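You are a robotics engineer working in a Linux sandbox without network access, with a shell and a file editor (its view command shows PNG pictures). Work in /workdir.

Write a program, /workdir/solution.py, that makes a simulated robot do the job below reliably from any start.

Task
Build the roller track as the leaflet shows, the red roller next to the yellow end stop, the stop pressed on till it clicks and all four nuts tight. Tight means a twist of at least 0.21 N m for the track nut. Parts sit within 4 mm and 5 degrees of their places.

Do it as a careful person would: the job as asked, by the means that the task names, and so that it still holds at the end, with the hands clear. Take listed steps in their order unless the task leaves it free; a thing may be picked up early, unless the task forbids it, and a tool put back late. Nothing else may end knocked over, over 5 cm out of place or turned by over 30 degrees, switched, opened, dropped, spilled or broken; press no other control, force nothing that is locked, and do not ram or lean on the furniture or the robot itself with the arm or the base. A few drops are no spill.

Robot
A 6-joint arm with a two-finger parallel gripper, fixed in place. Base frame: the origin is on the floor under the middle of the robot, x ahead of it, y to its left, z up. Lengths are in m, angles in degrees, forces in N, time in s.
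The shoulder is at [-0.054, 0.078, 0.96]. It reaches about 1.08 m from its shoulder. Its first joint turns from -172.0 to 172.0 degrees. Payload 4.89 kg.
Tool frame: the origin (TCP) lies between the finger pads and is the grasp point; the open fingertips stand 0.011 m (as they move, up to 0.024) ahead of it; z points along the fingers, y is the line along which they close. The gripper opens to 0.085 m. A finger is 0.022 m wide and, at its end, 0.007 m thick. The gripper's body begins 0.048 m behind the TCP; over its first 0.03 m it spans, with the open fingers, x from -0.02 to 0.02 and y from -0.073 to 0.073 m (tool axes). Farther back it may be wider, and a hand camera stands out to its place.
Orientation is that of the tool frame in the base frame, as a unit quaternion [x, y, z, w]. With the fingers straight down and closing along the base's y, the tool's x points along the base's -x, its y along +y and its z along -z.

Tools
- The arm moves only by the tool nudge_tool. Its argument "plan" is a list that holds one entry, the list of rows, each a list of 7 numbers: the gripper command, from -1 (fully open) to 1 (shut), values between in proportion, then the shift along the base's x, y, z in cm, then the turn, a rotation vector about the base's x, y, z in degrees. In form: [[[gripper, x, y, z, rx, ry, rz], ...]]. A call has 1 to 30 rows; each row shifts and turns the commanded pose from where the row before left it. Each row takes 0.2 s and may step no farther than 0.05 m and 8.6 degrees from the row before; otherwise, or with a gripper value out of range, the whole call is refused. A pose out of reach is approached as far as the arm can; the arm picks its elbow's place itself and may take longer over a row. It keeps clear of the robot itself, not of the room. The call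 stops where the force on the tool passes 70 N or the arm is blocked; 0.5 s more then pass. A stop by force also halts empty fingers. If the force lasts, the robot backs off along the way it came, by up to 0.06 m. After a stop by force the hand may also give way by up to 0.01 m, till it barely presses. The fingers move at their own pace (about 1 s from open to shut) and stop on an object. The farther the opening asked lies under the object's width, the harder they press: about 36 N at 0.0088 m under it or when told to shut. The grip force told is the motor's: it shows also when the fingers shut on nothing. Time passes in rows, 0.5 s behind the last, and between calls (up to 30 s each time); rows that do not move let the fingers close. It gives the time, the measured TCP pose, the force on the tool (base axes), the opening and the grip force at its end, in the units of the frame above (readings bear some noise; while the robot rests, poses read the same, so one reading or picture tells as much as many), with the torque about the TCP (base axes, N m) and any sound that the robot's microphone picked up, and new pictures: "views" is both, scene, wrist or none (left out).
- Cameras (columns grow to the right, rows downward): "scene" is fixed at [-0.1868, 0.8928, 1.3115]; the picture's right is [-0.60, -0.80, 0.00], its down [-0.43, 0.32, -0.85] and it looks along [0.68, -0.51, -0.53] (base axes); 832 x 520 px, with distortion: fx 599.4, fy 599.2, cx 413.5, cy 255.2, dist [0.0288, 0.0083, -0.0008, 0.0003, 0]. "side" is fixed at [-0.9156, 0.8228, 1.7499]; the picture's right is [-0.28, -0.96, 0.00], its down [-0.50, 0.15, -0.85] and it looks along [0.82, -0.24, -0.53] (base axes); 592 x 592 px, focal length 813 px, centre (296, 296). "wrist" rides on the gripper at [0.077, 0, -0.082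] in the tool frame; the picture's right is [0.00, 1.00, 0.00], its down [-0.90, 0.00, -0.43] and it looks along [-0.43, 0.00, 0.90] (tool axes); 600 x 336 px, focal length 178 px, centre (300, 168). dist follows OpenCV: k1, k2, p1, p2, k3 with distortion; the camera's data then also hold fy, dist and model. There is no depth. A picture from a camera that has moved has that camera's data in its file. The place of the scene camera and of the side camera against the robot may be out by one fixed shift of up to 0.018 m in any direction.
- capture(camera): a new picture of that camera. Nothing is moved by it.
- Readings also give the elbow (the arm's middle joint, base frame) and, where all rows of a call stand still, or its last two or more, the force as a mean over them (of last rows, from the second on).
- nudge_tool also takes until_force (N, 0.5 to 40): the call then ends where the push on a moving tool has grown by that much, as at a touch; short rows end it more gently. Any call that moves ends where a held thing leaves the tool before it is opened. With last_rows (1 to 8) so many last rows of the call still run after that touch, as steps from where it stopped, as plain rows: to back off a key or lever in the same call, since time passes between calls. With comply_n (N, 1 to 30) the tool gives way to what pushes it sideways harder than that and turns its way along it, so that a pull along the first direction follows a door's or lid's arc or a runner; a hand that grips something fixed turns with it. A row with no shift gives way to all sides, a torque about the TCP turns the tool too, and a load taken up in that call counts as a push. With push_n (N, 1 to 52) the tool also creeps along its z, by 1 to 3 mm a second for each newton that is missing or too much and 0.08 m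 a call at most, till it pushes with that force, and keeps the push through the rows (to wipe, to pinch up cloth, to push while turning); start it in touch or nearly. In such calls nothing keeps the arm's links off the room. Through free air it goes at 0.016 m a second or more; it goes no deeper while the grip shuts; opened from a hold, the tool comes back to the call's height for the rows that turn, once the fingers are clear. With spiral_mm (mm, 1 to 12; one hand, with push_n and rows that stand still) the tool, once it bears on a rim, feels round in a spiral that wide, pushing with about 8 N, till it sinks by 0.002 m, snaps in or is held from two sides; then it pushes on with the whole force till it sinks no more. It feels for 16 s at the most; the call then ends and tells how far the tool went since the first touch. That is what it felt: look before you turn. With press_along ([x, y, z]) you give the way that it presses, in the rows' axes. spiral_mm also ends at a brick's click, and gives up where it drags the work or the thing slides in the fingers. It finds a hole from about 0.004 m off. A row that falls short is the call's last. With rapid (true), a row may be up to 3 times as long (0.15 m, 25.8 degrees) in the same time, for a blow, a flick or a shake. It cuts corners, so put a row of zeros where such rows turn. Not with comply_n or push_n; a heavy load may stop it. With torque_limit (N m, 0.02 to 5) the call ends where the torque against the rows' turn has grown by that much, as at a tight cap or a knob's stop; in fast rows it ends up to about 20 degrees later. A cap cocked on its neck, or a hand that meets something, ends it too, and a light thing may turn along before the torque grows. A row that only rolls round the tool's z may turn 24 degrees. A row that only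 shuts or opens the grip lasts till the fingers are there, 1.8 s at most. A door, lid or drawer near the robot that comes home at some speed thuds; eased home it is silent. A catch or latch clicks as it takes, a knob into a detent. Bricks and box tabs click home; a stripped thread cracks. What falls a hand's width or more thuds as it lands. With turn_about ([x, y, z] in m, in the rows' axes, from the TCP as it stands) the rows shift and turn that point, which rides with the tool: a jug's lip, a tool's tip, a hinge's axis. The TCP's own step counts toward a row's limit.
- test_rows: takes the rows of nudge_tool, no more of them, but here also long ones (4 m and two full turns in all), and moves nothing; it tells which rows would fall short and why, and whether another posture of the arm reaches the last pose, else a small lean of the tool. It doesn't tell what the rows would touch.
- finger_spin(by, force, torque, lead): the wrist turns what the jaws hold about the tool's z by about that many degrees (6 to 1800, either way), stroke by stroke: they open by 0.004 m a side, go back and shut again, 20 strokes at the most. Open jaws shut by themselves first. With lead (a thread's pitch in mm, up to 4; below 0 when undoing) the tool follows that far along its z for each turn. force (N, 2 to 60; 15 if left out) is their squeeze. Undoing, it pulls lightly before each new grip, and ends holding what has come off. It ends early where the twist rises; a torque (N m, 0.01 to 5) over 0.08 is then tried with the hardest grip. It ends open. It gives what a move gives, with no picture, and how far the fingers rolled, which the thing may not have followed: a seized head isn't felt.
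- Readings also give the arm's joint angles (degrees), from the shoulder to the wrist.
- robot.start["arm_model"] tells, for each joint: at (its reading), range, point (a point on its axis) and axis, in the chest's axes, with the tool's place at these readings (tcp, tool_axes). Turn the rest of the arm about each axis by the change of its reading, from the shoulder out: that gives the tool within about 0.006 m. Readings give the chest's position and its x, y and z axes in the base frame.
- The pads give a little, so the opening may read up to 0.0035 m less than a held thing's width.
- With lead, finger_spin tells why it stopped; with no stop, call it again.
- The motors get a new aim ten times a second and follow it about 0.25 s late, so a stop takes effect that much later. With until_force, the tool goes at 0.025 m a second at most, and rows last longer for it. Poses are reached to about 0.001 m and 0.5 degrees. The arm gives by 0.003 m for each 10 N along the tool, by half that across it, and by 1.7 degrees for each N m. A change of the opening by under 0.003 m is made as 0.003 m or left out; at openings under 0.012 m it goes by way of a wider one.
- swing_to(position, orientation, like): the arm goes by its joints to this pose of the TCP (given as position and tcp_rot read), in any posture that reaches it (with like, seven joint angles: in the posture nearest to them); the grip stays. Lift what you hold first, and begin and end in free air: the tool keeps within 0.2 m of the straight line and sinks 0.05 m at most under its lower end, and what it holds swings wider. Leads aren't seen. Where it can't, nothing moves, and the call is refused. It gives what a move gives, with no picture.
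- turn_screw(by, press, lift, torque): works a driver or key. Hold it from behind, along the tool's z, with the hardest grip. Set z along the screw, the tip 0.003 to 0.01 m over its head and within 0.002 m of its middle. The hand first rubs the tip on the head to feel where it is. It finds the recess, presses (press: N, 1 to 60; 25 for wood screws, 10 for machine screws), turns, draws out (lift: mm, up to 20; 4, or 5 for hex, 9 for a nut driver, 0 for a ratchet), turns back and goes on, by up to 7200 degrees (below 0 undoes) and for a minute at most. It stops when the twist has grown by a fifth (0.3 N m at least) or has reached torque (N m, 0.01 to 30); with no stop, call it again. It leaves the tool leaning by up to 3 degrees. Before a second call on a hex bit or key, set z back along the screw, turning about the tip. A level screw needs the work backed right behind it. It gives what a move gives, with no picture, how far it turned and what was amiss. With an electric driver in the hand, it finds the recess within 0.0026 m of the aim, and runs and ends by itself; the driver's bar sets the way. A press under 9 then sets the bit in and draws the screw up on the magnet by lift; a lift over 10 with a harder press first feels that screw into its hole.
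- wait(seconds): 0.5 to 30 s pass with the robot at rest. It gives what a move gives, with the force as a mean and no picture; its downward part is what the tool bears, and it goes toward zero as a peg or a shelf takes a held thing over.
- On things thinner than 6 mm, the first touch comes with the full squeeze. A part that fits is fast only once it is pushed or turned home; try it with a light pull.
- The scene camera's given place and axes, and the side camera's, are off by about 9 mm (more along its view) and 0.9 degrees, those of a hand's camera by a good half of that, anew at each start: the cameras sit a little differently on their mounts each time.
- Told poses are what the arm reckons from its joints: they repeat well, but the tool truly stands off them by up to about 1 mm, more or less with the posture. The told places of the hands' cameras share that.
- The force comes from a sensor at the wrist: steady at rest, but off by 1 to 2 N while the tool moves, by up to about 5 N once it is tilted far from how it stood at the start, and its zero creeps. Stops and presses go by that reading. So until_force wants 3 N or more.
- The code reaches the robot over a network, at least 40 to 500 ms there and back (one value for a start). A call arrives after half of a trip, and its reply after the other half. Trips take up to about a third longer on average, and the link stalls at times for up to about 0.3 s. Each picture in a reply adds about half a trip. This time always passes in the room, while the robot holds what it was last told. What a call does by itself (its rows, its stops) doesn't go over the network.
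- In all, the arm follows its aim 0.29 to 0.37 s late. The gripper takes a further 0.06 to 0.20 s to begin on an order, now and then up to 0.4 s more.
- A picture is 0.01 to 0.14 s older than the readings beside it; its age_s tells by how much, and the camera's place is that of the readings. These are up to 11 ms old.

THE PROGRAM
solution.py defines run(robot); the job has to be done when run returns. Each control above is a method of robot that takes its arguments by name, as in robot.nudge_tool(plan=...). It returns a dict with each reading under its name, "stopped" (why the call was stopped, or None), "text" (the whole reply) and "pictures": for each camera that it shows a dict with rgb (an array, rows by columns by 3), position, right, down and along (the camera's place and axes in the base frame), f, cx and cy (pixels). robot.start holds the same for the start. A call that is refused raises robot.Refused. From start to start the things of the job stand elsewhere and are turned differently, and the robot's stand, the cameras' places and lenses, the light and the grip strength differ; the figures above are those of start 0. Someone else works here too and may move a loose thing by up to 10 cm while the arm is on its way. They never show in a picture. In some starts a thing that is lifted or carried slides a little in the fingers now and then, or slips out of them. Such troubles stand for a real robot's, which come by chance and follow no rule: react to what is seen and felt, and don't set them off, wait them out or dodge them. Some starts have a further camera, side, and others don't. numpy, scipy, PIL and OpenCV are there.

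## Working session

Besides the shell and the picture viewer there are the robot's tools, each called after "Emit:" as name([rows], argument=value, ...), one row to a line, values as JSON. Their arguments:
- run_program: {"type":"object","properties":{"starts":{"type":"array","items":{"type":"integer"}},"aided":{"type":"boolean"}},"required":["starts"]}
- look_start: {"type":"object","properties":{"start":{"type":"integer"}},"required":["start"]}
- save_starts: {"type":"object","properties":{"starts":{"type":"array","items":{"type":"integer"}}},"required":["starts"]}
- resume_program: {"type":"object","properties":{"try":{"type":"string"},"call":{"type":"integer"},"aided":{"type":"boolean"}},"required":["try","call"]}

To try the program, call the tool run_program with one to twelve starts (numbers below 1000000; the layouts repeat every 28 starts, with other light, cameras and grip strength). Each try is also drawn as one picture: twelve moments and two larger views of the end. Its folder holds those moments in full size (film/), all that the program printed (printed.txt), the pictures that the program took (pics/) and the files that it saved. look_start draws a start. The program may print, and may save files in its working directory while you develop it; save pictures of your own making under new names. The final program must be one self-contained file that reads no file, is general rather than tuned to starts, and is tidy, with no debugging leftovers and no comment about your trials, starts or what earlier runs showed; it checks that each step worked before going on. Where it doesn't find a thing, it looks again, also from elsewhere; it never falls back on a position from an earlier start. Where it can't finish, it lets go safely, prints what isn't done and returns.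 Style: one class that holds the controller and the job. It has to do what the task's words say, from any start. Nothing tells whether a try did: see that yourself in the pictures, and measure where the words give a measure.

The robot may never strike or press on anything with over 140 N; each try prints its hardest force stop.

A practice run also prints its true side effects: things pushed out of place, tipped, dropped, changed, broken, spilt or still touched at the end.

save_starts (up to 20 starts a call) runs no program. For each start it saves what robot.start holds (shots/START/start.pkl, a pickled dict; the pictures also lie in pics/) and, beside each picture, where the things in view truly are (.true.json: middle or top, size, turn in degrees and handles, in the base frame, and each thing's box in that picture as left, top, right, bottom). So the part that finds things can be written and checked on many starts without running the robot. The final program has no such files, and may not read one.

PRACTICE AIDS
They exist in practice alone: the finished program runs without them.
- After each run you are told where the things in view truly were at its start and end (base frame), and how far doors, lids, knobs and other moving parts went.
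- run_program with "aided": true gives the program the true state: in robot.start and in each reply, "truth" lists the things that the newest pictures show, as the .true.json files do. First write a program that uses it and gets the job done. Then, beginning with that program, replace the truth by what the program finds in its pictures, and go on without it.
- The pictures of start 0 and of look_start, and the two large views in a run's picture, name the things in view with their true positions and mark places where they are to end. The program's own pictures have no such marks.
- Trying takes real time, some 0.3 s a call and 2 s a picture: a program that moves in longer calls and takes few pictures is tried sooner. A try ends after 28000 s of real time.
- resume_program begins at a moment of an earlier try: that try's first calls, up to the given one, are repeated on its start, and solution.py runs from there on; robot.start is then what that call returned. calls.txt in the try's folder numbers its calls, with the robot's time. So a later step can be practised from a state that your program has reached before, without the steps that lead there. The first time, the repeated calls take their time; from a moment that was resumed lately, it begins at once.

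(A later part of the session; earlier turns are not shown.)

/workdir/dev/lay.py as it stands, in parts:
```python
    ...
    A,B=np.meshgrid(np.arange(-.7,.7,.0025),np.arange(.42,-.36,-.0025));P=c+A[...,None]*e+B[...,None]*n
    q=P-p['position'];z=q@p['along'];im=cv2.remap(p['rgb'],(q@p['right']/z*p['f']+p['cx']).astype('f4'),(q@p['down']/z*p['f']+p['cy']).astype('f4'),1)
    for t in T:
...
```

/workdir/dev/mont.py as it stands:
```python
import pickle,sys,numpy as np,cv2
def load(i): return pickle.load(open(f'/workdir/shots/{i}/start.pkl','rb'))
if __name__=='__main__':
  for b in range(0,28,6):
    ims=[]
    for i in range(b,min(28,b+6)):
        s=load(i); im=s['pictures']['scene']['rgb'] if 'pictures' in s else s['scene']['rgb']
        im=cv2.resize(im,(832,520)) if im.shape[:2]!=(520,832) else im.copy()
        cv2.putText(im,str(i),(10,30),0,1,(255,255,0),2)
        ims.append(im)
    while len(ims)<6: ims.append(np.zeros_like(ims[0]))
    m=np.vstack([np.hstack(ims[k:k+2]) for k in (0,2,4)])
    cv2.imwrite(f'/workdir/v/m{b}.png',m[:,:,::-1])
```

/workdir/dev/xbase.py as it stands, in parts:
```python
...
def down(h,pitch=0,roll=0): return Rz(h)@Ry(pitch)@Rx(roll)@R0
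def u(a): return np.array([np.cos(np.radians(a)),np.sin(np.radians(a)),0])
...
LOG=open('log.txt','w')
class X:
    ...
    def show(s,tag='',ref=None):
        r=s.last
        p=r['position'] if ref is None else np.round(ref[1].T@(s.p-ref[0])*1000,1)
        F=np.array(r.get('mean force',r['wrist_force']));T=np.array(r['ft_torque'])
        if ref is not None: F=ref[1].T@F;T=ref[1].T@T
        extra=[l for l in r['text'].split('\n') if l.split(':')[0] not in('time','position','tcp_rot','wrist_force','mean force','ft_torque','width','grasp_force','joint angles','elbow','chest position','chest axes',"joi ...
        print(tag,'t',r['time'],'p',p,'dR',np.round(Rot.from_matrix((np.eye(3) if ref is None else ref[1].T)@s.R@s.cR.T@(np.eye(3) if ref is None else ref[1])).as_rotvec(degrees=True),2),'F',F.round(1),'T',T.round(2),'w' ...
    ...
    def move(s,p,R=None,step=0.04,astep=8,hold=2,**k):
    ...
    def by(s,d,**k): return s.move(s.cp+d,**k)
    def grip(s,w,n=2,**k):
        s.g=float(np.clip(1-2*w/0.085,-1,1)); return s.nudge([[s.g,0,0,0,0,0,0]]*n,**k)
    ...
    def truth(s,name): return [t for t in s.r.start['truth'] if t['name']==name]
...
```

View /workdir/v/a.png

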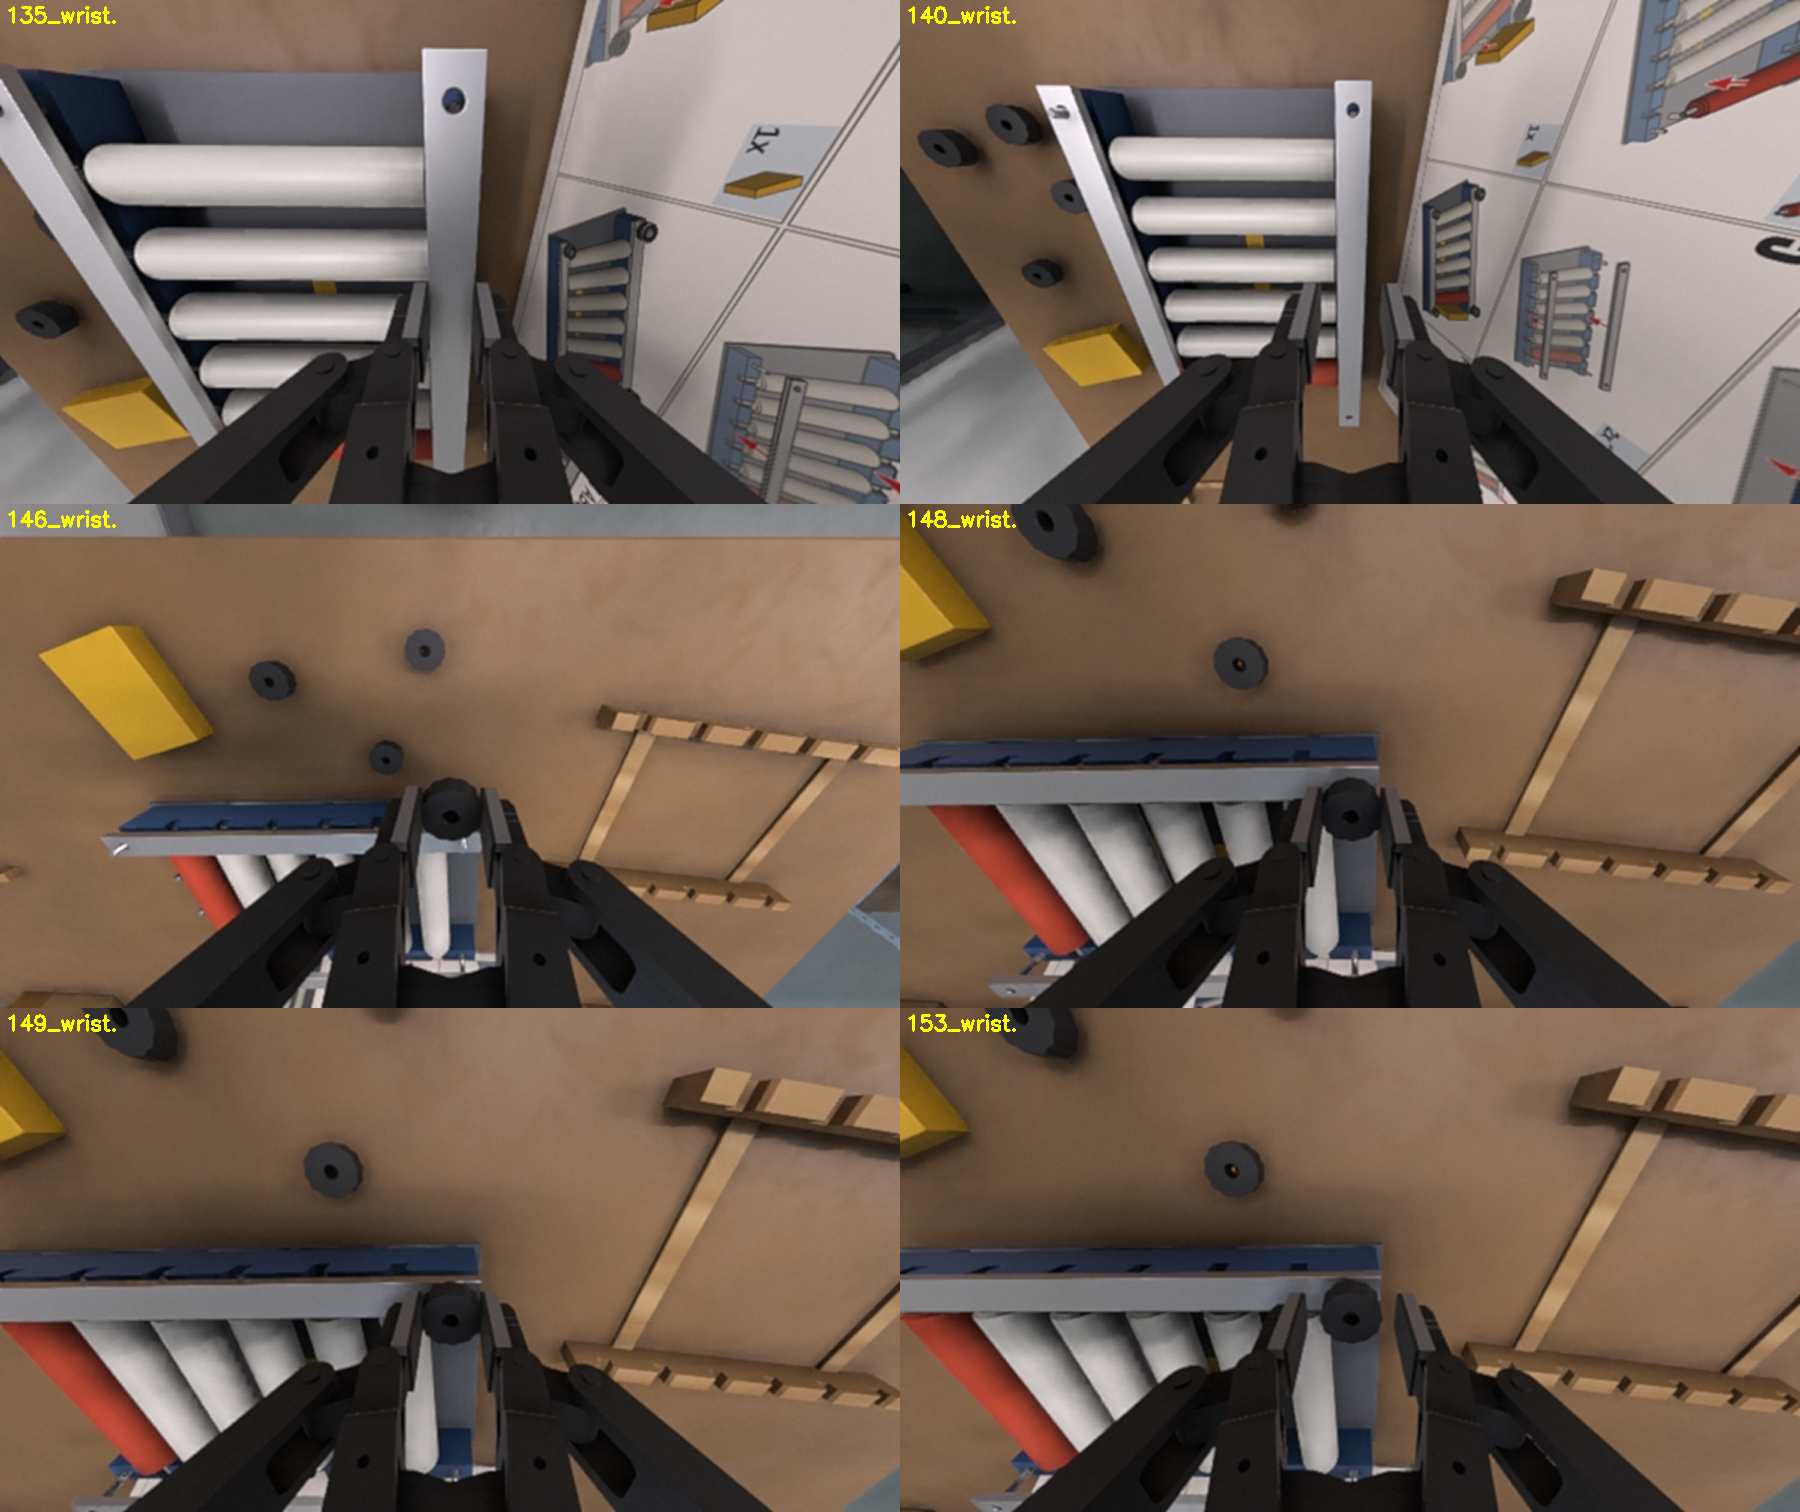

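```bash
cd /workdir; cat dev/xbase.py > solution.py; cat >> solution.py <<'EOF'
def run(robot):
    x=X(robot)
    T=x.truth('track bed')[0];c=np.array(T['centre']);c[2]=.74;yaw=T['yaw']
    n=u(yaw+90);n*=np.sign(n@c);h=np.degrees(np.arctan2(n[1],n[0]));e=np.array([n[1],-n[0],0])
    x.move(c-n*.088+Z*.25,down(h),views='wrist');x.show('above')
    for r in (0.90,0.92,0.93,0.95,1.0):
        d=np.array([.06,0,0])+u(-10)*r+Z*.82-x.cp
        t=robot.test_rows(plan=[[[-1,*(d*100),0,0,0]]]);print(r,t['text'],file=LOG)
    s=c-n*.088+e*.136
    x.g=1-2*.03/.085
    x.move(s+Z*.12);x.move(s+Z*.045,step=.004,until_force=5,views='wrist');x.show('at stud')
    x.grip(0);x.show('grip')
    for i in range(6):
        x.by(-n*.003,step=.002);x.show('pull')
        if np.linalg.norm(x.last['wrist_force'])>40:break
    else:
        for i in range(5):
            x.by(-n*.02,step=.004,views='wrist');x.show('pull')
    x.grip(.03);x.by(Z*.15,views='wrist')
EOF
```

```text
(no output)
```

Emit:
run_program(starts=[27], aided=true)

```text
start 27: the program ran to its end; ended at 41 s after 22 calls; force stops 0; side effects: none; picture: runs/010_start27/film.png
truly, at the start (base frame, m): track bed middle [0.922, -0.085, 0.769], turned -87.0 degrees; side rail middle [0.891, -0.29, 0.755], turned 3.0 degrees; keeper bar middle [0.947, -0.386, 0.755], turned 7.0 degrees; side rail middle [0.846, -0.594, 0.755], turned 8.0 degrees; keeper bar middle [0.954, -0.441, 0.755], turned 7.0 degrees; track roller middle [0.81, 0.229, 0.76], turned -65.0 degrees; track roller middle [0.828, 0.19, 0.76], turned -65.0 degrees; track roller middle [0.846, 0.152, 0.76], turned -65.0 degrees; track roller middle [0.755, 0.346, 0.76], turned -65.0 degrees; track roller middle [0.773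, 0.307, 0.76], turned -65.0 degrees; brake roller middle [0.791, 0.268, 0.76], turned -65.0 degrees; track nut middle [0.681, 0.058, 0.748], turned 21.0 degrees; track nut middle [0.738, 0.012, 0.748], turned -34.0 degrees; track nut middle [0.753, -0.061, 0.748], turned -32.0 degrees; track nut middle [0.682, -0.085, 0.748], turned 100.0 degrees; end stop middle [0.724, -0.186, 0.749], turned -89.0 degrees
truly, at the end (base frame, m): track bed middle [0.851, -0.117, 0.769], turned -103.0 degrees; side rail middle [0.889, -0.301, 0.755], turned -1.0 degrees; keeper bar middle [0.947, -0.386, 0.755], turned 7.0 degrees; side rail middle [0.846, -0.594, 0.755], turned 8.0 degrees; keeper bar middle [0.954, -0.441, 0.755], turned 7.0 degrees; track roller middle [0.81, 0.229, 0.76], turned -65.0 degrees; track roller middle [0.828, 0.19, 0.76], turned -65.0 degrees; track roller middle [0.846, 0.152, 0.76], turned -65.0 degrees; track roller middle [0.755, 0.346, 0.76], turned -65.0 degrees; track roller middle [0.773, 0.307, 0.76], turned -65.0 degrees; brake roller middle [0.791, 0.268, 0.76], turned -65.0 degrees; track nut middle [0.681, 0.058, 0.748], turned 21.0 degrees; track nut middle [0.738, 0.012, 0.748], turned -34.0 degrees; track nut middle [0.748, -0.061, 0.748], turned -28.0 degrees; track nut middle [0.682, -0.085, 0.748], turned 100.0 degrees; end stop middle [0.691, -0.177, 0.749], turned -103.0 degrees
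```

```bash
cd /workdir; cat runs/010_start27/log.txt
```

```text
above t 2.4 p [0.8343, -0.0898, 0.9905] dR [-0.11 -0.12 -0.02] F [ 0.4  0.  -0. ] T [-0.02 -0.06  0.  ] w 0.0852 0.0  []
0.9 every row is in reach
0.92 every row is in reach
0.93 would fall short: row 1 (row 1: joint 3 at its end (1 is at the shoulder); short by 0.013 m and 0.0 degrees; no clear posture reaches the last pose from here; it does with the tool turned by [2.0, -30.0, 0.0] degrees about the base axes)
0.95 would fall short: row 1 (row 1: joint 3 at its end (1 is at the shoulder); short by 0.047 m and 0.0 degrees; no clear posture reaches the last pose from here; it does with the tool turned by [2.0, -30.0, 0.0] degrees about the base axes)
1.0 would fall short: row 1 (row 1: joint 3 at its end (1 is at the shoulder); short by 0.115 m and 0.0 degrees; no clear posture reaches the last pose from here)
at stud t 11.3 p [0.8414, -0.2261, 0.7863] dR [ 0.    0.   -0.02] F [-0.1 -0.3  0.1] T [ 0.08 -0.04  0.01] w 0.03 0.2  []
grip t 13.3 p [0.8414, -0.2249, 0.7861] dR [0.11 0.   0.09] F [-0.4  1.9  0.2] T [-0.04  0.03  0.01] w 0.006 43.5  []
pull t 15.1 p [0.8412, -0.2249, 0.7861] dR [ 0.01 -0.34  0.09] F [ 8.6  2.5 -0.2] T [-0.05 -0.09  0.01] w 0.006 43.2  []
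pull t 16.8 p [0.8378, -0.2241, 0.7862] dR [ 0.13 -0.46  0.09] F [ 9.2  5.  -0.5] T [-0.07 -0.24 -0.02] w 0.006 43.5  []
pull t 18.4 p [0.8359, -0.2238, 0.786] dR [ 0.24 -0.57  0.09] F [ 9.9  6.3 -0.6] T [ 0.08 -0.19  0.  ] w 0.006 43.4  []
pull t 20.1 p [0.8322, -0.2238, 0.7858] dR [ 0.24 -0.57  0.21] F [ 9.5  7.4 -0.5] T [ 0.   -0.19  0.  ] w 0.006 43.1  []
pull t 21.8 p [0.83, -0.2234, 0.7861] dR [ 0.24 -0.57  0.21] F [11.2  7.9 -1. ] T [ 0.02 -0.13 -0.01] w 0.006 43.4  []
pull t 23.5 p [0.8273, -0.2236, 0.7856] dR [ 0.36 -0.56  0.21] F [10.9  8.5 -0.7] T [ 0.09 -0.17 -0.01] w 0.006 43.8  []
pull t 26.0 p [0.8072, -0.2245, 0.7846] dR [ 0.36 -0.45  0.21] F [ 9.8  8.  -0.7] T [ 0.01 -0.16  0.  ] w 0.006 43.3  []
pull t 28.6 p [0.7867, -0.2267, 0.7837] dR [ 0.35 -0.33  0.32] F [ 8.5  7.7 -0.7] T [ 0.11 -0.16  0.06] w 0.006 42.7  []
pull t 31.3 p [0.7658, -0.2273, 0.783] dR [ 0.35 -0.33  0.21] F [ 8.4  6.5 -1.4] T [ 0.09 -0.09  0.05] w 0.006 43.2  []
pull t 33.9 p [0.7464, -0.2288, 0.7825] dR [ 0.46 -0.22  0.21] F [ 8.7  7.  -2. ] T [ 0.13 -0.07  0.01] w 0.0056 43.5  []
pull t 36.6 p [0.7264, -0.2297, 0.7824] dR [ 0.35 -0.22  0.21] F [ 7.8  6.  -3.6] T [ 0.06 -0.09  0.01] w 0.0056 43.0  []
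```

View /workdir/runs/010_start27/film.png

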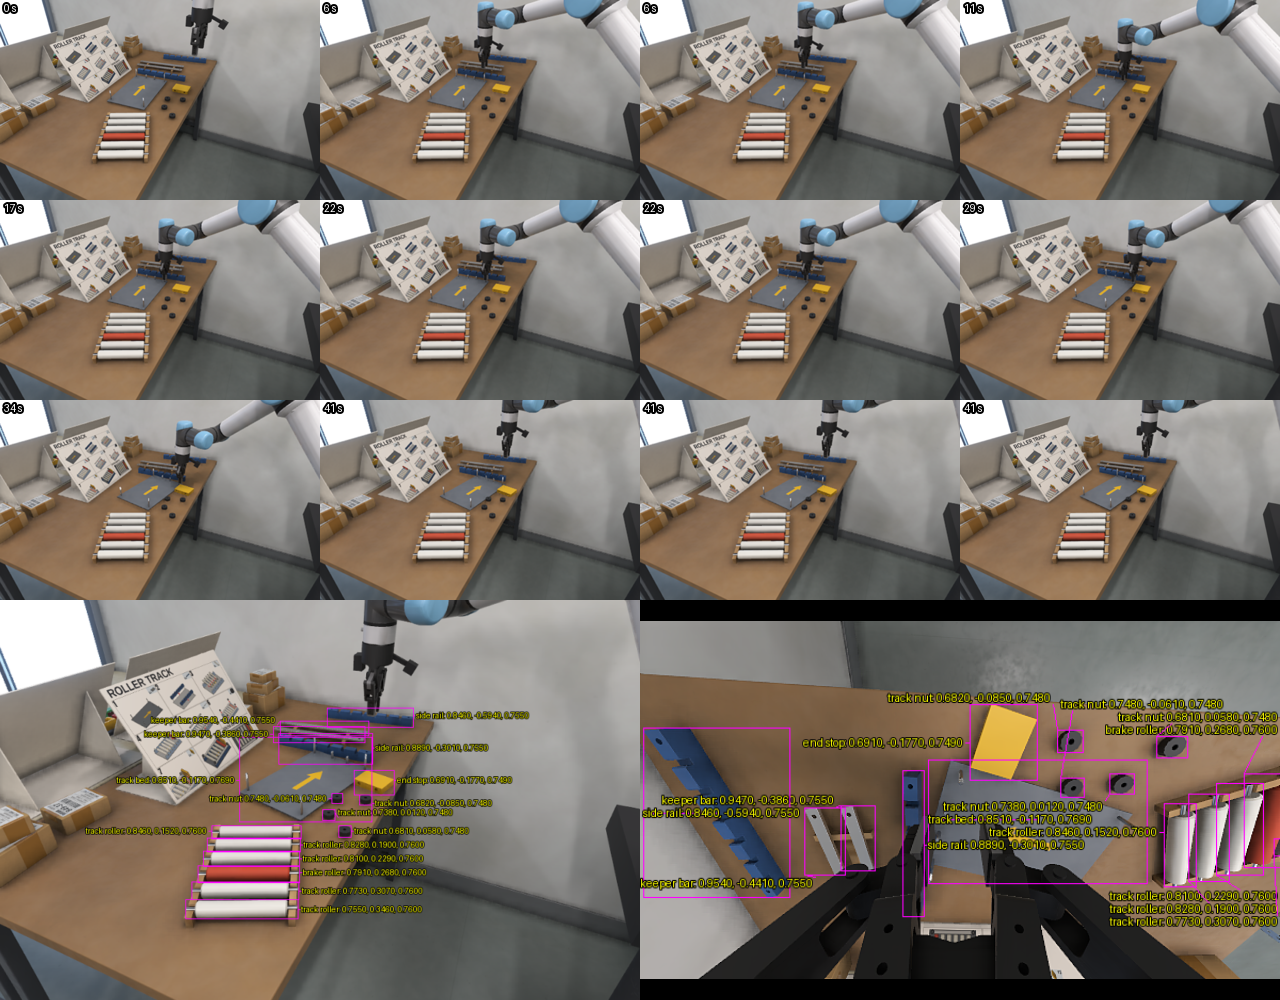

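```bash
mkdir -p /workdir/src; cd /workdir; cat > src/a_model.py <<'EOF'
"""Build the roller track: rails, rollers, keeper bars, nuts and end stop.

Lengths are in mm and angles in degrees. A pose is a 4 x 4 matrix in the base frame. The bed's
frame lies on the table under its middle, x along the arrow. A part's frame lies in its middle,
x along its length and z up as it is built in; the fingers close along its y.
"""
from itertools import product
from types import SimpleNamespace

import cv2
import numpy as np
from numpy.linalg import inv, norm
from scipy.optimize import least_squares
from scipy.spatial.transform import Rotation

X, Y, Z = np.eye(3)
DOWN = np.diag([-1.0, 1.0, -1.0, 1.0])
COLOURS = ("grey", "yellow", "blue", "red", "white", "steel", "black", "table")
BED_RGB = np.array([112.0, 114.0, 128.0])
ARROW = np.array([(-60, -8), (18, -8), (18, -23), (61, 0), (18, 23), (18, 8), (-60, 8)], float)
STUD_X, STUD_Y, STUD_TOP = 136, 88, 58
PEG_X, PEG_Y, PEG_TOP = 141, 26, 30
SLOTS = 43 * (np.arange(6) - 2.5)


def pose(point=(0, 0, 0), yaw=0, pitch=0, roll=0):
    matrix = np.eye(4)
    matrix[:3, :3] = Rotation.from_euler("ZYX", [yaw, pitch, roll], degrees=True).as_matrix()
    matrix[:3, 3] = point
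    return matrix


def twist(step):
    """The pose made of a shift and a rotation vector."""
    matrix = np.eye(4)
    matrix[:3, :3] = Rotation.from_rotvec(step[3:], degrees=True).as_matrix()
    matrix[:3, 3] = step[:3]
    return matrix


def apply(matrix, points):
    return np.asarray(points, float) @ matrix[:3, :3].T + matrix[:3, 3]


def turn_between(start, end):
    return Rotation.from_matrix(end[:3, :3] @ start[:3, :3].T).as_rotvec(degrees=True)


def bearing(vector):
    return np.degrees(np.arctan2(vector[1], vector[0]))


def toward(angle):
    return np.array([np.cos(np.radians(angle)), np.sin(np.radians(angle)), 0.0])


def wrap(angle):
    return (angle + 180) % 360 - 180


def ramp(value, zero, one):
    return np.clip((value - zero) / (one - zero), 0, 1)


def fingertip(opening):
    """How far the fingertips stand ahead of the TCP; they swing on 57 mm links."""
    return np.sqrt(57.15 ** 2 - (opening / 2 - 5.7) ** 2) - 32.7


def corners(low, high):
    return np.array(list(product(*zip(low, high))), float)


def edge_rows(points, first, second, first_width, second_width, colour):
    """Points on an edge, each with the normals and the widths of the two faces that meet there."""
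    rows = np.zeros((len(points), 12))
    rows[:, :3], rows[:, 3:6], rows[:, 6:9] = points, first, second
    rows[:, 9:] = first_width, second_width, COLOURS.index(colour)
    return rows


def line_edge(start, end, *faces):
    count = int(max(4, norm(np.subtract(end, start)) / 7))
    return edge_rows(np.linspace(start, end, count + 2)[1:-1], *faces)


def ring_edge(centre, axis, radius, depth, colour, hole=False):
    angles = np.linspace(0, 2 * np.pi, 12 if hole else 24, endpoint=False)[:, None]
    radial = np.cos(angles) * Y + np.sin(angles) * np.cross(axis, Y)
    return edge_rows(centre + radius * radial, axis, -radial if hole else radial,
                     6 if hole else radius, depth, colour)


def box_edges(size, colour, centre=(0, 0, 0)):
    axes, rows = np.eye(3), []
    for k, a, b in product(range(3), (-1, 1), (-1, 1)):
        i, j = (k + 1) % 3, (k + 2) % 3
        middle = centre + (a * axes[i] + b * axes[j]) * size / 2
        half = axes[k] * size / 2
        rows.append(line_edge(middle - half, middle + half, a * axes[i], b * axes[j],
                              size[j], size[i], colour))
    return np.vstack(rows)


def make_shapes():
    """For each kind of part: its size, colour and edges, its axis if it is round, and the
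    ways it can rest, each as the height of its middle, its pitch and its roll."""
    shapes = {}

    def add(kind, size, colour, edges, rests, axis=None):
        shapes[kind] = SimpleNamespace(size=np.array(size, float), colour=colour,
                                       edges=np.vstack(edges), rests=rests, axis=axis)

    def holes(height, colour):
        return [ring_edge((x, 0, height), Z, 3.4, 0, colour, True) for x in (-STUD_X, STUD_X)]

    arrow = []
    for start, end in zip(ARROW, np.roll(ARROW, -1, axis=0)):
        outward = toward(bearing(end - start) - 90)
        arrow.append(line_edge([*start, 8], [*end, 8], Z, outward, 16, 0, "yellow"))
    add("bed", (310, 200, 16), "grey", [box_edges((310, 200, 8), "grey", 4 * Z), *arrow], [])

    rail = box_edges((300, 20, 30), "blue")
    in_slot = (abs(rail[:, :1] - SLOTS).min(axis=1) < 8) & (rail[:, 2] > 14)
    lips = [line_edge((x + s * 6.4, -10, 15), (x + s * 6.4, 10, 15), Z, -s * X, 30, 10, "blue")
            for x, s in product(SLOTS, (-1, 1))]
    add("rail", (300, 20, 30), "blue", [rail[~in_slot], *lips, *holes(15, "blue")], [(15, 0, 0)])
    add("bar", (300, 20, 6), "steel", [box_edges((300, 20, 6), "steel"), *holes(3, "steel")],
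        [(15, 0, 0)])
    for kind, colour in (("roller", "white"), ("red roller", "red")):
        ends = [ring_edge(77 * axis, axis, 12.5, 154, colour) for axis in (X, -X)]
        add(kind, (154, 28, 28), colour, ends, [(20, 0, 0)], X)
    faces = [ring_edge(8 * axis, axis, radius, depth, "black", not depth)
             for axis in (Z, -Z) for radius, depth in ((13.7, 16), (3.5, 0))]
    add("nut", (27.6, 27.6, 16), "black", faces, [(8, 0, 0)], Z)
    add("stop", (84, 18, 62), "yellow", [box_edges((84, 18, 62), "yellow")],
        [(9, 0, 90), (42, 90, 0), (31, 0, 0)])
    return shapes


SHAPES = make_shapes()
EOF
cat > src/b_vision.py <<'EOF'


def make_view(picture, mount, gain, tool=None, opening=85):
    """A picture with its camera's pose and the maps that the fits work on."""
    told = np.eye(4)
    axes = np.transpose([picture["right"], picture["down"], picture["along"]])
    told[:3, :3] = Rotation.from_matrix(axes).as_matrix()
    told[:3, 3] = np.multiply(picture["position"], 1000)
    lens = picture.get("dist")
    view = SimpleNamespace(
        told=told, camera=told @ mount, tool=tool,
        focal=np.array([picture["f"], picture.get("fy") or picture["f"]]),
        centre=np.array([picture["cx"], picture["cy"]]) - 0.5,
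        lens=(0, 0) if lens is None else lens[:2])
    view.rgb = (np.asarray(picture["rgb"]) * gain).astype(np.float32)
    view.light = cv2.GaussianBlur((view.rgb / 255) ** 1.7, (0, 0), 0.6)
    smooth = cv2.GaussianBlur(view.rgb, (0, 0), 0.8)
    across, down = np.gradient(smooth, axis=1), np.gradient(smooth, axis=0)
    view.slopes = np.dstack([(across ** 2).sum(2), 2 * (across * down).sum(2), (down ** 2).sum(2)])
    view.colours = colour_maps(smooth)
    hidden = np.ones(smooth.shape[:2], np.uint8)
    hidden[3:-3, 3:-3] = 0
    if tool is not None:
        for box in gripper_boxes(opening):
            pixels = project(view, apply(tool, box)).clip(-3000, 3000)
            cv2.fillConvexPoly(hidden, cv2.convexHull(pixels.round().astype(np.int32)), 1)
    view.hidden = cv2.dilate(hidden, np.ones((5, 5), np.uint8)) > 0
    return view


def colour_maps(rgb):
    """How much each pixel looks like each of COLOURS, from 0 to 1."""
    red, green, blue = np.moveaxis(np.log(rgb + 6), 2, 0)
    warmth, level = red - blue, rgb[..., 1]
    grey = ramp(warmth, -0.48, -0.33) * ramp(warmth, 0.32, 0.15)
    reddish = ramp(red - green, 0.5, 0.75)
    yellow = ramp(green - blue, 0.6, 0.85) * (1 - reddish)
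    return np.dstack([
        grey * ramp(level, 25, 45), yellow, ramp(warmth, -0.33, -0.5), reddish,
        grey * ramp(level, 70, 110), grey * ramp(level, 55, 85), grey * ramp(level, 115, 90),
        ramp(warmth, 0.22, 0.36) * (1 - yellow) * (1 - reddish)]).astype(np.float32)


def gripper_boxes(opening):
    """The corners of boxes that cover the gripper as the hand camera sees it, in tool axes."""
    tip, half = fingertip(opening), opening / 2
    boxes = [corners((-36, -40, -75), (36, 40, -62)), corners((-20, -40, -75), (20, 40, -47))]
    for side in (X + Y + Z, X - Y + Z):
        pad = corners((-11, half, tip - 38), (11, half + 7, tip))
        joint = corners((-14, half + 2, tip - 56), (14, half + 31, tip - 46))
        back = corners((-8, half + 2, tip - 24), (8, half + 12, tip - 20))
        root = corners((-20, 8, -75), (20, 70, -70))
        knuckle = corners((-20, half + 1, tip - 50), (20, half + 14, tip - 38))
        boxes += [pad * side, np.vstack([back, joint]) * side,
                  np.vstack([knuckle, joint, root]) * side]
    return boxes


def project(view, points):
    local = (points - view.camera[:3, 3]) @ view.camera[:3, :3]
    flat = local[..., :2] / np.maximum(local[..., 2:], 1.0)
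    if any(view.lens):
        square = np.minimum((flat ** 2).sum(-1, keepdims=True), 1.5)
        flat = flat * (1 + view.lens[0] * square + view.lens[1] * square ** 2)
    return flat * view.focal + view.centre


def back_project(view, pixels, height):
    flat = (np.asarray(pixels) - view.centre) / view.focal
    rays = np.c_[flat, np.ones(len(flat))] @ view.camera[:3, :3].T
    return view.camera[:3, 3] + rays * (height - view.camera[2, 3]) / rays[:, 2:]


def cells(view, pixels):
    """Row and column indices of pixels; those outside fall on the hidden border."""
    rows, columns = view.hidden.shape
    return ((pixels[..., 1] + 0.5).clip(0, rows - 1).astype(int),
            (pixels[..., 0] + 0.5).clip(0, columns - 1).astype(int))


def colour_at(view, points, colour, unseen=np.nan):
    where = cells(view, project(view, points))
    return np.where(view.hidden[where], unseen, view.colours[(*where, COLOURS.index(colour))])


def covered(points, eye, kind, place):
    """Which points lie behind a part's box, seen from the eye."""
    start, half = apply(inv(place), eye), SHAPES[kind].size / 2
    rays = apply(inv(place), points) - start + 1e-9
    near, far = (-half - 0.5 - start) / rays, (half + 0.5 - start) / rays
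    enter, leave = np.minimum(near, far).max(1), np.maximum(near, far).min(1)
    return (enter < leave) & (enter > 0) & ((1 - enter) * norm(rays, axis=1) > 2)


def outline(view, parts, others=()):
    """The edge points of parts, given as (kind, pose), that the view should show."""
    eye, found = view.camera[:3, 3], []
    for index, (kind, place) in enumerate(parts):
        shape = SHAPES[kind]
        rows = shape.edges.copy()
        if shape.axis is not None:
            offset = apply(inv(place), eye)
            offset -= offset @ shape.axis * shape.axis
            radius, half = shape.size[1] / 2, (shape.size @ shape.axis / 2 - 2) * shape.axis
            facing, sine = offset / norm(offset), radius / norm(offset)
            for side in (-1, 1) if sine < 0.9 else ():
                out = sine * facing + side * np.sqrt(1 - sine ** 2) * np.cross(shape.axis, facing)
                front = side * np.cross(out, shape.axis)
                rows = np.vstack([rows, line_edge(radius * out - half, radius * out + half,
                                                  front, out, 0, 0, shape.colour)])
                rows[rows[:, 9] == 0, 10] = radius
        rows[:, :3] = apply(place, rows[:, :3])
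        rows[:, 3:9] = (rows[:, 3:9].reshape(-1, 3) @ place[:3, :3].T).reshape(-1, 6)
        for other in [*parts[:index], *parts[index + 1:], *others]:
            rows = rows[~covered(rows[:, :3], eye, *other)]
        found.append(rows)
    rows = np.vstack(found)
    points, first, second = rows[:, :3], rows[:, 3:6], rows[:, 6:9]
    pixels = project(view, points)
    along = project(view, points + 0.1 * np.cross(first, second)) - pixels
    normals = along[:, ::-1] * (1, -1) / (norm(along, axis=1, keepdims=True) + 1e-9)
    widths, inward = [], []
    for face, other, width in ((first, second, rows[:, 9:10]), (second, first, rows[:, 10:11])):
        span = ((project(view, points - other * np.minimum(width, 10)) - pixels) * normals).sum(1)
        facing = (((eye - points) * face).sum(1) > 0) | (rows[:, 9] == 0)
        widths.append(abs(span) * facing * np.maximum(width[:, 0] / 10, 1))
        inward.append(np.sign(span))
    wide, narrow = np.maximum(*widths), np.minimum(*widths)
    inward = np.where(widths[0] > widths[1], *inward)[:, None] * normals
    keep = (wide > 2.5) & ~view.hidden[cells(view, pixels)]
    return SimpleNamespace(
        points=points[keep], pixels=pixels[keep], inward=inward[keep],
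        depth=np.minimum(wide[keep, None] / 2, 3), colour=rows[keep, 11].astype(int),
        sharp=((narrow < 0.3) | (narrow > 2.8))[keep], outer=narrow[keep] < 0.3)
EOF
echo
```

```text
(no output)
```

```bash
cd /workdir; python3 - <<'EOF'
s=open('src/b_vision.py').read()
old=s[s.index("                front = side * np.cross"):s.index("        rows[:, :3] = apply(place")]
s=s.replace(old,"""                front = (offset - radius * out) / norm(offset - radius * out)
                rows = np.vstack([rows, line_edge(radius * out - half, radius * out + half,
                                                  front, out, radius, 0, shape.colour)])
""")
s=s.replace("facing = (((eye - points) * face).sum(1) > 0) | (rows[:, 9] == 0)","facing = ((eye - points) * face).sum(1) > 0")
s=s.replace("""    view.slopes = np.dstack([(across ** 2).sum(2), 2 * (across * down).sum(2), (down ** 2).sum(2)])
""","""    slopes = np.dstack([(across ** 2).sum(2), 2 * (across * down).sum(2), (down ** 2).sum(2)])
    view.slopes = slopes / (slopes[..., :1] + slopes[..., 2:] + 30)
""")
s+='''

def search(view, edges, frame, spread):
    """The motion, within the spread about a frame, that best lays the edges on the picture."""
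    random = np.random.default_rng(0)
    few = random.permutation(len(edges.points))[:140]
    local = apply(inv(frame), edges.points[few])
    inward, depth, colour = edges.inward[few], edges.depth[few], edges.colour[few]
    weights = np.c_[inward[:, 0] ** 2, inward.prod(1), inward[:, 1] ** 2]

    def pixels_for(steps):
        turns = Rotation.from_rotvec(steps[:, 3:], degrees=True).as_matrix()
        return project(view, apply(frame, local @ turns.transpose(0, 2, 1) + steps[:, None, :3]))

    sway = abs(((pixels_for(np.diag(spread)) - edges.pixels[few]) * inward).sum(2)).mean(1) + 0.1
    blur = np.clip(norm(sway) / 7, 0.8, 6)
    steps = random.uniform(-1, 1, (4000, 6)) * spread
    steps[0] = 0
    while True:
        slopes = cv2.GaussianBlur(view.slopes, (0, 0), blur) * (1 + blur / 2)
        colours = cv2.GaussianBlur(view.colours, (0, 0), blur)
        pixels = pixels_for(steps)
        on, inside, outside = (cells(view, pixels + k * inward) for k in (0, depth, -2 - blur))
        like = colours[(*inside, colour)]
        score = (slopes[on] * weights).sum(2).clip(0, 1) * (0.3 + 0.7 * like)
        score += 0.5 * (like - edges.outer[few] * colours[(*outside, colour)])
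        score = np.where(view.hidden[on], 0.3, score).mean(1)
        best = steps[np.argsort(-score)[:30]]
        if blur < 0.5:
            return frame @ twist(best[0]) @ inv(frame)
        jitter = random.normal(size=(30, 30, 6)) * np.minimum(blur / sway, 0.3) * spread
        jitter[:, 0] = 0
        steps = (best[:, None] + jitter).reshape(-1, 6).clip(-spread, spread)
        blur *= 0.6


def measure(view, edges, reach):
    """Where the picture's nearest edge lies, in pixels inward of each point; nan if none does."""
    offsets = np.arange(-reach - 1, reach + 1.1, 0.5)
    line = edges.pixels[:, None] + offsets[:, None] * edges.inward[:, None]
    profile = 0
    for aside in (-0.8, 0.8):
        grid = (line + aside * edges.inward[:, None, ::-1] * (1, -1)).astype(np.float32)
        profile = profile + cv2.remap(view.light, grid[..., 0], grid[..., 1], cv2.INTER_CUBIC)
    slope = norm(profile[:, 2:] - profile[:, :-2], axis=2)
    before, here, after = slope[:, :-2], slope[:, 1:-1], slope[:, 2:]
    floor = np.maximum(0.4 * slope.max(1), 0.035 * norm(profile, axis=2).mean(1))
    peak = (here >= before) & (here > after) & (here > floor[:, None])
    place = offsets[2:-2] + 0.25 * (before - after) / np.minimum(before - 2 * here + after, -1e-9)
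    nearest = np.where(peak, abs(place), np.inf).argmin(1)
    return np.where(peak.any(1), place[np.arange(len(place)), nearest], np.nan)


def register(view, parts, frame, spread, others=(), rough=True):
    """Fit parts, moved as one, to a picture. The spread tells how far they may be off along and
    about the frame's axes. Gives their motion, the share of edges that agree, and those edges."""
    spread, motion = np.array(spread, float), np.eye(4)
    fit = SimpleNamespace(motion=motion, quality=0.0)
    for reach in ([0] if rough else []) + [2.5, 1.5, 1.5]:
        edges = outline(view, [(kind, motion @ place) for kind, place in parts], others)
        if len(edges.points) < 16:
            return fit
        if not reach:
            motion = search(view, edges, frame, spread)
            continue
        found = measure(view, edges, reach)
        good = edges.sharp & np.isfinite(found)
        points, inward = edges.points[good], edges.inward[good]
        wanted = edges.pixels[good] + found[good, None] * inward
        local = apply(inv(motion @ frame), points)

        def misses(step):
            return ((project(view, apply(frame @ twist(step), local)) - wanted) * inward).sum(1)

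        sofar = inv(frame) @ motion @ frame
        step = np.r_[sofar[:3, 3], turn_between(np.eye(4), sofar)]
        slope = np.transpose([misses(step + 0.01 * unit) - misses(step) for unit in np.eye(6)]) * 100
        for scale in (reach, reach / 2, 0.5, 0.4):
            miss = misses(step)
            weighted = slope.T / (1 + (miss / scale) ** 2) ** 2
            step -= np.linalg.solve(weighted @ slope + np.diag(spread ** -2.0),
                                    weighted @ miss + step * spread ** -2.0)
        motion = frame @ twist(step) @ inv(frame)
    agree = ~edges.sharp & np.isfinite(found)
    agree[good] = abs(misses(step)) < 0.9
    like = view.colours[(*cells(view, edges.pixels + edges.depth * edges.inward), edges.colour)]
    return SimpleNamespace(motion=motion, quality=(agree * (0.25 + 0.75 * like)).mean(),
                           points=apply(frame, local), pixels=wanted, inward=inward)


def upright_frame(place):
    return pose(place[:3, 3])


def seek_bed(view, heights):
    """Find the bare bed by its yellow arrow on a grey plate. Gives its pose and the fit."""
    grid = np.mgrid[-180:181:10, -120:121:10, 8:9].reshape(3, -1).T
    on_plate = (abs(grid[:, 0]) < 145) & (abs(grid[:, 1]) < 90)
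    plate = grid[on_plate & ((abs(grid[:, 0]) > 75) | (abs(grid[:, 1]) > 30))]
    around = grid[(abs(grid[:, 0]) > 165) | (abs(grid[:, 1]) > 105)]
    arrow = np.array([(x, 0, 8) for x in range(-50, 50, 8)] + [(26, 11, 8), (26, -11, 8)])
    yellow = (view.colours[..., COLOURS.index("yellow")] > 0.3) & ~view.hidden
    count, labels, stats, _ = cv2.connectedComponentsWithStats(yellow.astype(np.uint8))
    guesses = []
    for label in (k for k in range(1, count) if 12 < stats[k, cv2.CC_STAT_AREA] < 8000):
        pixels = np.argwhere(labels == label)[:, ::-1]
        for height, flip in product(heights, (0, 180)):
            points = back_project(view, pixels, height + 8)
            axis = np.linalg.eigh(np.cov(points[:, :2].T))[1][:, 1]
            place = pose(points.mean(0) - 8 * Z, bearing(axis) + flip)
            score = (colour_at(view, apply(place, arrow), "yellow", 0.3).mean()
                     * colour_at(view, apply(place, plate), "grey", 0.6).mean() ** 2
                     * (1 - colour_at(view, apply(place, around), "grey", 0.5).mean()))
            guesses.append((score, place))
    best = None, SimpleNamespace(quality=0.0)
    for score, place in sorted(guesses, key=lambda guess: -guess[0])[:4]:
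        if score > 0.15:
            fit = register(view, [("bed", place)], place, (14, 14, 20, 1.5, 1.5, 5))
            if fit.quality > best[1].quality:
                best = fit.motion @ place, fit
    return best


def plan_view(view, channel, frame, half, height, cell):
    """A map of the picture laid flat at a height about a frame; nan where it isn't seen."""
    xs, ys = (np.arange(-h, h, cell) for h in half)
    points = apply(frame, np.dstack([*np.meshgrid(xs, ys), np.zeros((len(ys), len(xs)))]))
    points[..., 2] = height
    where = cells(view, project(view, points))
    return np.where(view.hidden[where], np.nan, channel[where]).astype(np.float32), points


def detect(view, kind, frame, half):
    """The parts of a kind that a picture shows about a frame on the table, as (quality, pose)."""
    shape, cell, found = SHAPES[kind], 2.5, []
    for rise, pitch, roll in shape.rests:
        rest = pose((0, 0, rise), 0, pitch, roll)
        length, width, tall = abs(rest[:3, :3]) @ shape.size / 2
        level = frame[2, 3] + rise + tall * (shape.axis is None or abs(rest[2, :3] @ shape.axis))
        colour = view.colours[..., COLOURS.index(shape.colour)]
        flat, points = plan_view(view, colour, frame, half, level, cell)
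        flat = np.nan_to_num(flat, nan=0.3)
        radius = int((np.hypot(length, width) + 14) / cell)
        xs, ys = np.meshgrid(*[np.arange(-radius, radius + 1) * cell] * 2)
        yaws = [0] if length == width else np.arange(0, 180, 300 / max(length, width))
        scores = []
        for yaw in yaws:
            cos, sin = toward(yaw)[:2]
            a, b = abs(xs * cos + ys * sin) - length, abs(ys * cos - xs * sin) - width
            if length == width:
                a = b = np.hypot(xs, ys) - length
            inside = np.maximum(a, b) < -1
            sides, ends = (a < 12) & (b > 3) & (b < 10), (b < 0) & (a > 3) & (a < 12)
            kernel = inside / inside.sum() - 0.4 * sides / sides.sum()
            kernel -= 0.3 * (ends if ends.any() else sides) / (ends.sum() or sides.sum())
            scores.append(cv2.filter2D(flat, -1, kernel.astype(np.float32),
                                       borderType=cv2.BORDER_REPLICATE))
        top, which = np.max(scores, axis=0), np.argmax(scores, axis=0)
        peaks = np.argwhere((top > 0.45) & (top >= cv2.dilate(top, np.ones((11, 11)))))
        for at in sorted(map(tuple, peaks), key=lambda at: -top[at])[:10]:
            place = pose([*points[at][:2], frame[2, 3]],
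                         bearing(frame[:3, 0]) + yaws[which[at]]) @ rest
            spread = (8, 8, 2, 0.3, 0.3, 500 / max(length, width) if len(yaws) > 1 else 0.01)
            fit = register(view, [(kind, place)], upright_frame(place), spread)
            found.append((fit.quality, fit.motion @ place))
    return distinct(kind, found)


def distinct(kind, found):
    """Of finds that claim the same room, keep the best."""
    kept = []
    for quality, place in sorted(found, key=lambda find: -find[0]):
        if not any((abs(apply(inv(other), place[:3, 3])) < SHAPES[kind].size * 0.8 + 4).all()
                   for _, other in kept):
            kept.append((quality, place))
    return kept
'''
open('src/b_vision.py','w').write(s)
EOF
cat > dev/lib.py <<'EOF'
import sys,json,glob,time,pickle
exec(open('/workdir/src/a_model.py').read()+open('/workdir/src/b_vision.py').read())
CAM=np.eye(4);CAM[:3,:3]=np.transpose([[0,1,0],[-.9031,0,-.4295],[-.4295,0,.9031]]);CAM[:3,3]=77,0,-81.5
def loadpic(f):
    j=json.load(open(f[:-4]+'.json')); j['rgb']=cv2.imread(f)[:,:,::-1].copy(); return j
def loadview(f,mount=np.eye(4),gain=1,opening=85):
    p=loadpic(f) if isinstance(f,str) else f
    v=make_view(p,mount,gain)
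    return make_view(p,mount,gain,v.told@inv(CAM),opening) if p['rgb'].shape[0]==336 else v
def draw(v,groups,sc=1.5,others=()):
    im=v.rgb.clip(0,255).astype(np.uint8);im[v.hidden]=(im[v.hidden]*.7+[40,0,40]).astype(np.uint8)
    im=cv2.resize(im,None,fx=sc,fy=sc,interpolation=cv2.INTER_CUBIC)
    for parts,txt in groups:
        e=outline(v,parts,others)
        for p,s in zip(e.pixels,e.sharp): cv2.circle(im,tuple(((p+.5)*sc-.5).round().astype(int).tolist()),1,(0,255,0) if s else (255,0,0),-1)
        c=project(v,parts[0][1][:3,3]).clip(0,2000)*sc;cv2.putText(im,txt,tuple(c.astype(int).tolist()),0,.5,(0,255,255),1)
    return im
def tile(ims,out,cols=2):
    ims=list(ims);h=max(i.shape[0] for i in ims);w=max(i.shape[1] for i in ims)
    ims=[np.pad(i,((0,h-i.shape[0]),(0,w-i.shape[1]),(0,0))) for i in ims]
    while len(ims)%cols: ims.append(0*ims[0])
    cv2.imwrite(out,np.vstack([np.hstack(ims[i:i+cols]) for i in range(0,len(ims),cols)])[:,:,::-1])
def show(T): return np.r_[T[:3,3],Rotation.from_matrix(T[:3,:3]).as_euler('ZYX',degrees=True)].round(2)
np.set_printoptions(suppress=True,linewidth=200)
EOF
cat > dev/t2.py <<'EOF'
sys=__import__('sys');sys.path.insert(0,'/workdir/dev')
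from lib import *
from mont import load
from lay import truth
for i in range(28):
    s=load(i);b=[t for t in truth(i) if t['name']=='track bed'][0];out=[]
    t0=time.time()
    for n,p in s['pictures'].items():
        v=loadview(p);T,f=seek_bed(v,np.arange(560,921,20))
        out.append(f'{n} q{f.quality:.2f} '+('' if T is None else str(np.r_[T[:3,3]-np.r_[b["centre"][:2],.74]*1000,wrap(bearing(T[:3,0])-b['yaw'])].round().astype(int))))
    print(i,' | '.join(out),round(time.time()-t0,1))
EOF
python3 dev/t2.py
```

```text
0 scene q0.91 [18  6  5  1] | wrist q0.74 [ 16   5 -16 178] | side q0.75 [-2  5 13  0] 1.3
1 scene q0.50 [ -45   26   26 -177] | wrist q0.94 [  0  -4 -10  -1] | side q0.84 [ 39  -2 -12   0] 1.4
2 scene q0.91 [ 6 16  6  0] | wrist q0.78 [2 6 2 0] | side q0.82 [15  4  2  0] 1.5
3 scene q0.78 [ 1 -4 -2  0] | wrist q0.00  | side q0.89 [10 -7 28 -1] 1.1
4 scene q0.84 [  6  -8 -12   0] | wrist q0.92 [ 5 -1 -1  0] | side q0.91 [ 19 -49  -4  -1] 1.4
5 scene q0.00  | wrist q0.93 [12 -4 -6  0] | side q0.96 [-3  8 -8  0] 1.0
6 scene q0.83 [ 3 20 22  1] | wrist q0.94 [3 7 1 1] | side q0.96 [12 24  1  0] 1.5
7 scene q0.68 [-31  30  11   1] | wrist q0.92 [ 4  4 -4  0] | side q0.88 [ 2 12 21  0] 1.4
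8 scene q0.72 [-11  25   2   0] | wrist q0.93 [-2 -4  1  0] | side q0.96 [-3  4 15 -1] 1.5
9 scene q0.65 [ 19 -12   2   1] | wrist q0.00  | side q0.87 [-7  6 23  0] 1.1
10 scene q0.84 [  8  -1 -28  -1] | wrist q0.00  | side q0.95 [10 26 -1  0] 1.0
11 scene q0.00  | wrist q0.00  | side q0.89 [-24 -19  -2  -1] 0.5
12 scene q0.77 [ 3 -7 16  0] | wrist q0.92 [ 0 -4  3  1] | side q0.96 [14  9 -9  1] 1.5
13 scene q0.91 [ 1 -7  7 -1] | wrist q0.00  | side q0.96 [  0   2 -13   0] 1.2
14 scene q0.59 [ -2 -30  18   1] | wrist q0.80 [ 14  -2 -19   2] | side q0.73 [ 10 -19  12   0] 1.7
15 scene q0.82 [ 12 -17 -17   0] | wrist q0.93 [2 8 1 1] | side q0.97 [ 17 -17  -4   1] 1.6
16 scene q0.72 [ -8 -11  -4   0] | wrist q0.00  | side q0.96 [  9 -19   0   0] 1.3
17 scene q0.75 [ -3 -23  -1   0] | wrist q0.00  | side q0.76 [-3  2  9 -1] 1.1
18 scene q0.85 [24 25 15  2] | wrist q0.00  | side q0.96 [ 8 13  3  0] 1.1
19 scene q0.78 [ -3 -11   0  -1] | wrist q0.93 [ 1 -3  0  1] | side q0.57 [ 38  -4 -40   1] 1.4
20 scene q0.84 [-2  0  9  0] | wrist q0.84 [ 11   1   0 179] | side q0.98 [ 7 -9 -2  0] 1.4
21 scene q0.86 [-25  -4   5  -1] | wrist q0.69 [ 31  -1 -20  -1] | side q0.95 [-1 -8 18  0] 1.4
22 scene q0.75 [11 -3 -4 -1] | wrist q0.92 [-2  6 -4  0] | side q0.93 [16  1  8  0] 1.4
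23 scene q0.72 [-17 -17  30   0] | wrist q0.87 [-3  2  4  1] | side q0.94 [-2 -3  9  1] 1.5
24 scene q0.75 [-1 -1 17 -1] | wrist q0.91 [2 8 1 1] | side q0.87 [-2  6 -3  1] 1.5
25 scene q0.71 [-5 25 -7  0] | wrist q0.00  | side q0.97 [15  5 -3  0] 1.1
26 scene q0.86 [-5 -9 11  0] | wrist q0.50 [ 48 -26 -35   4] | side q0.91 [ 9 -9 -8  0] 1.3
27 scene q0.93 [ 10 -27   4  -1] | wrist q0.94 [-5 -2  1  0] | side q0.91 [-8 -3 -9 -1] 1.4
```

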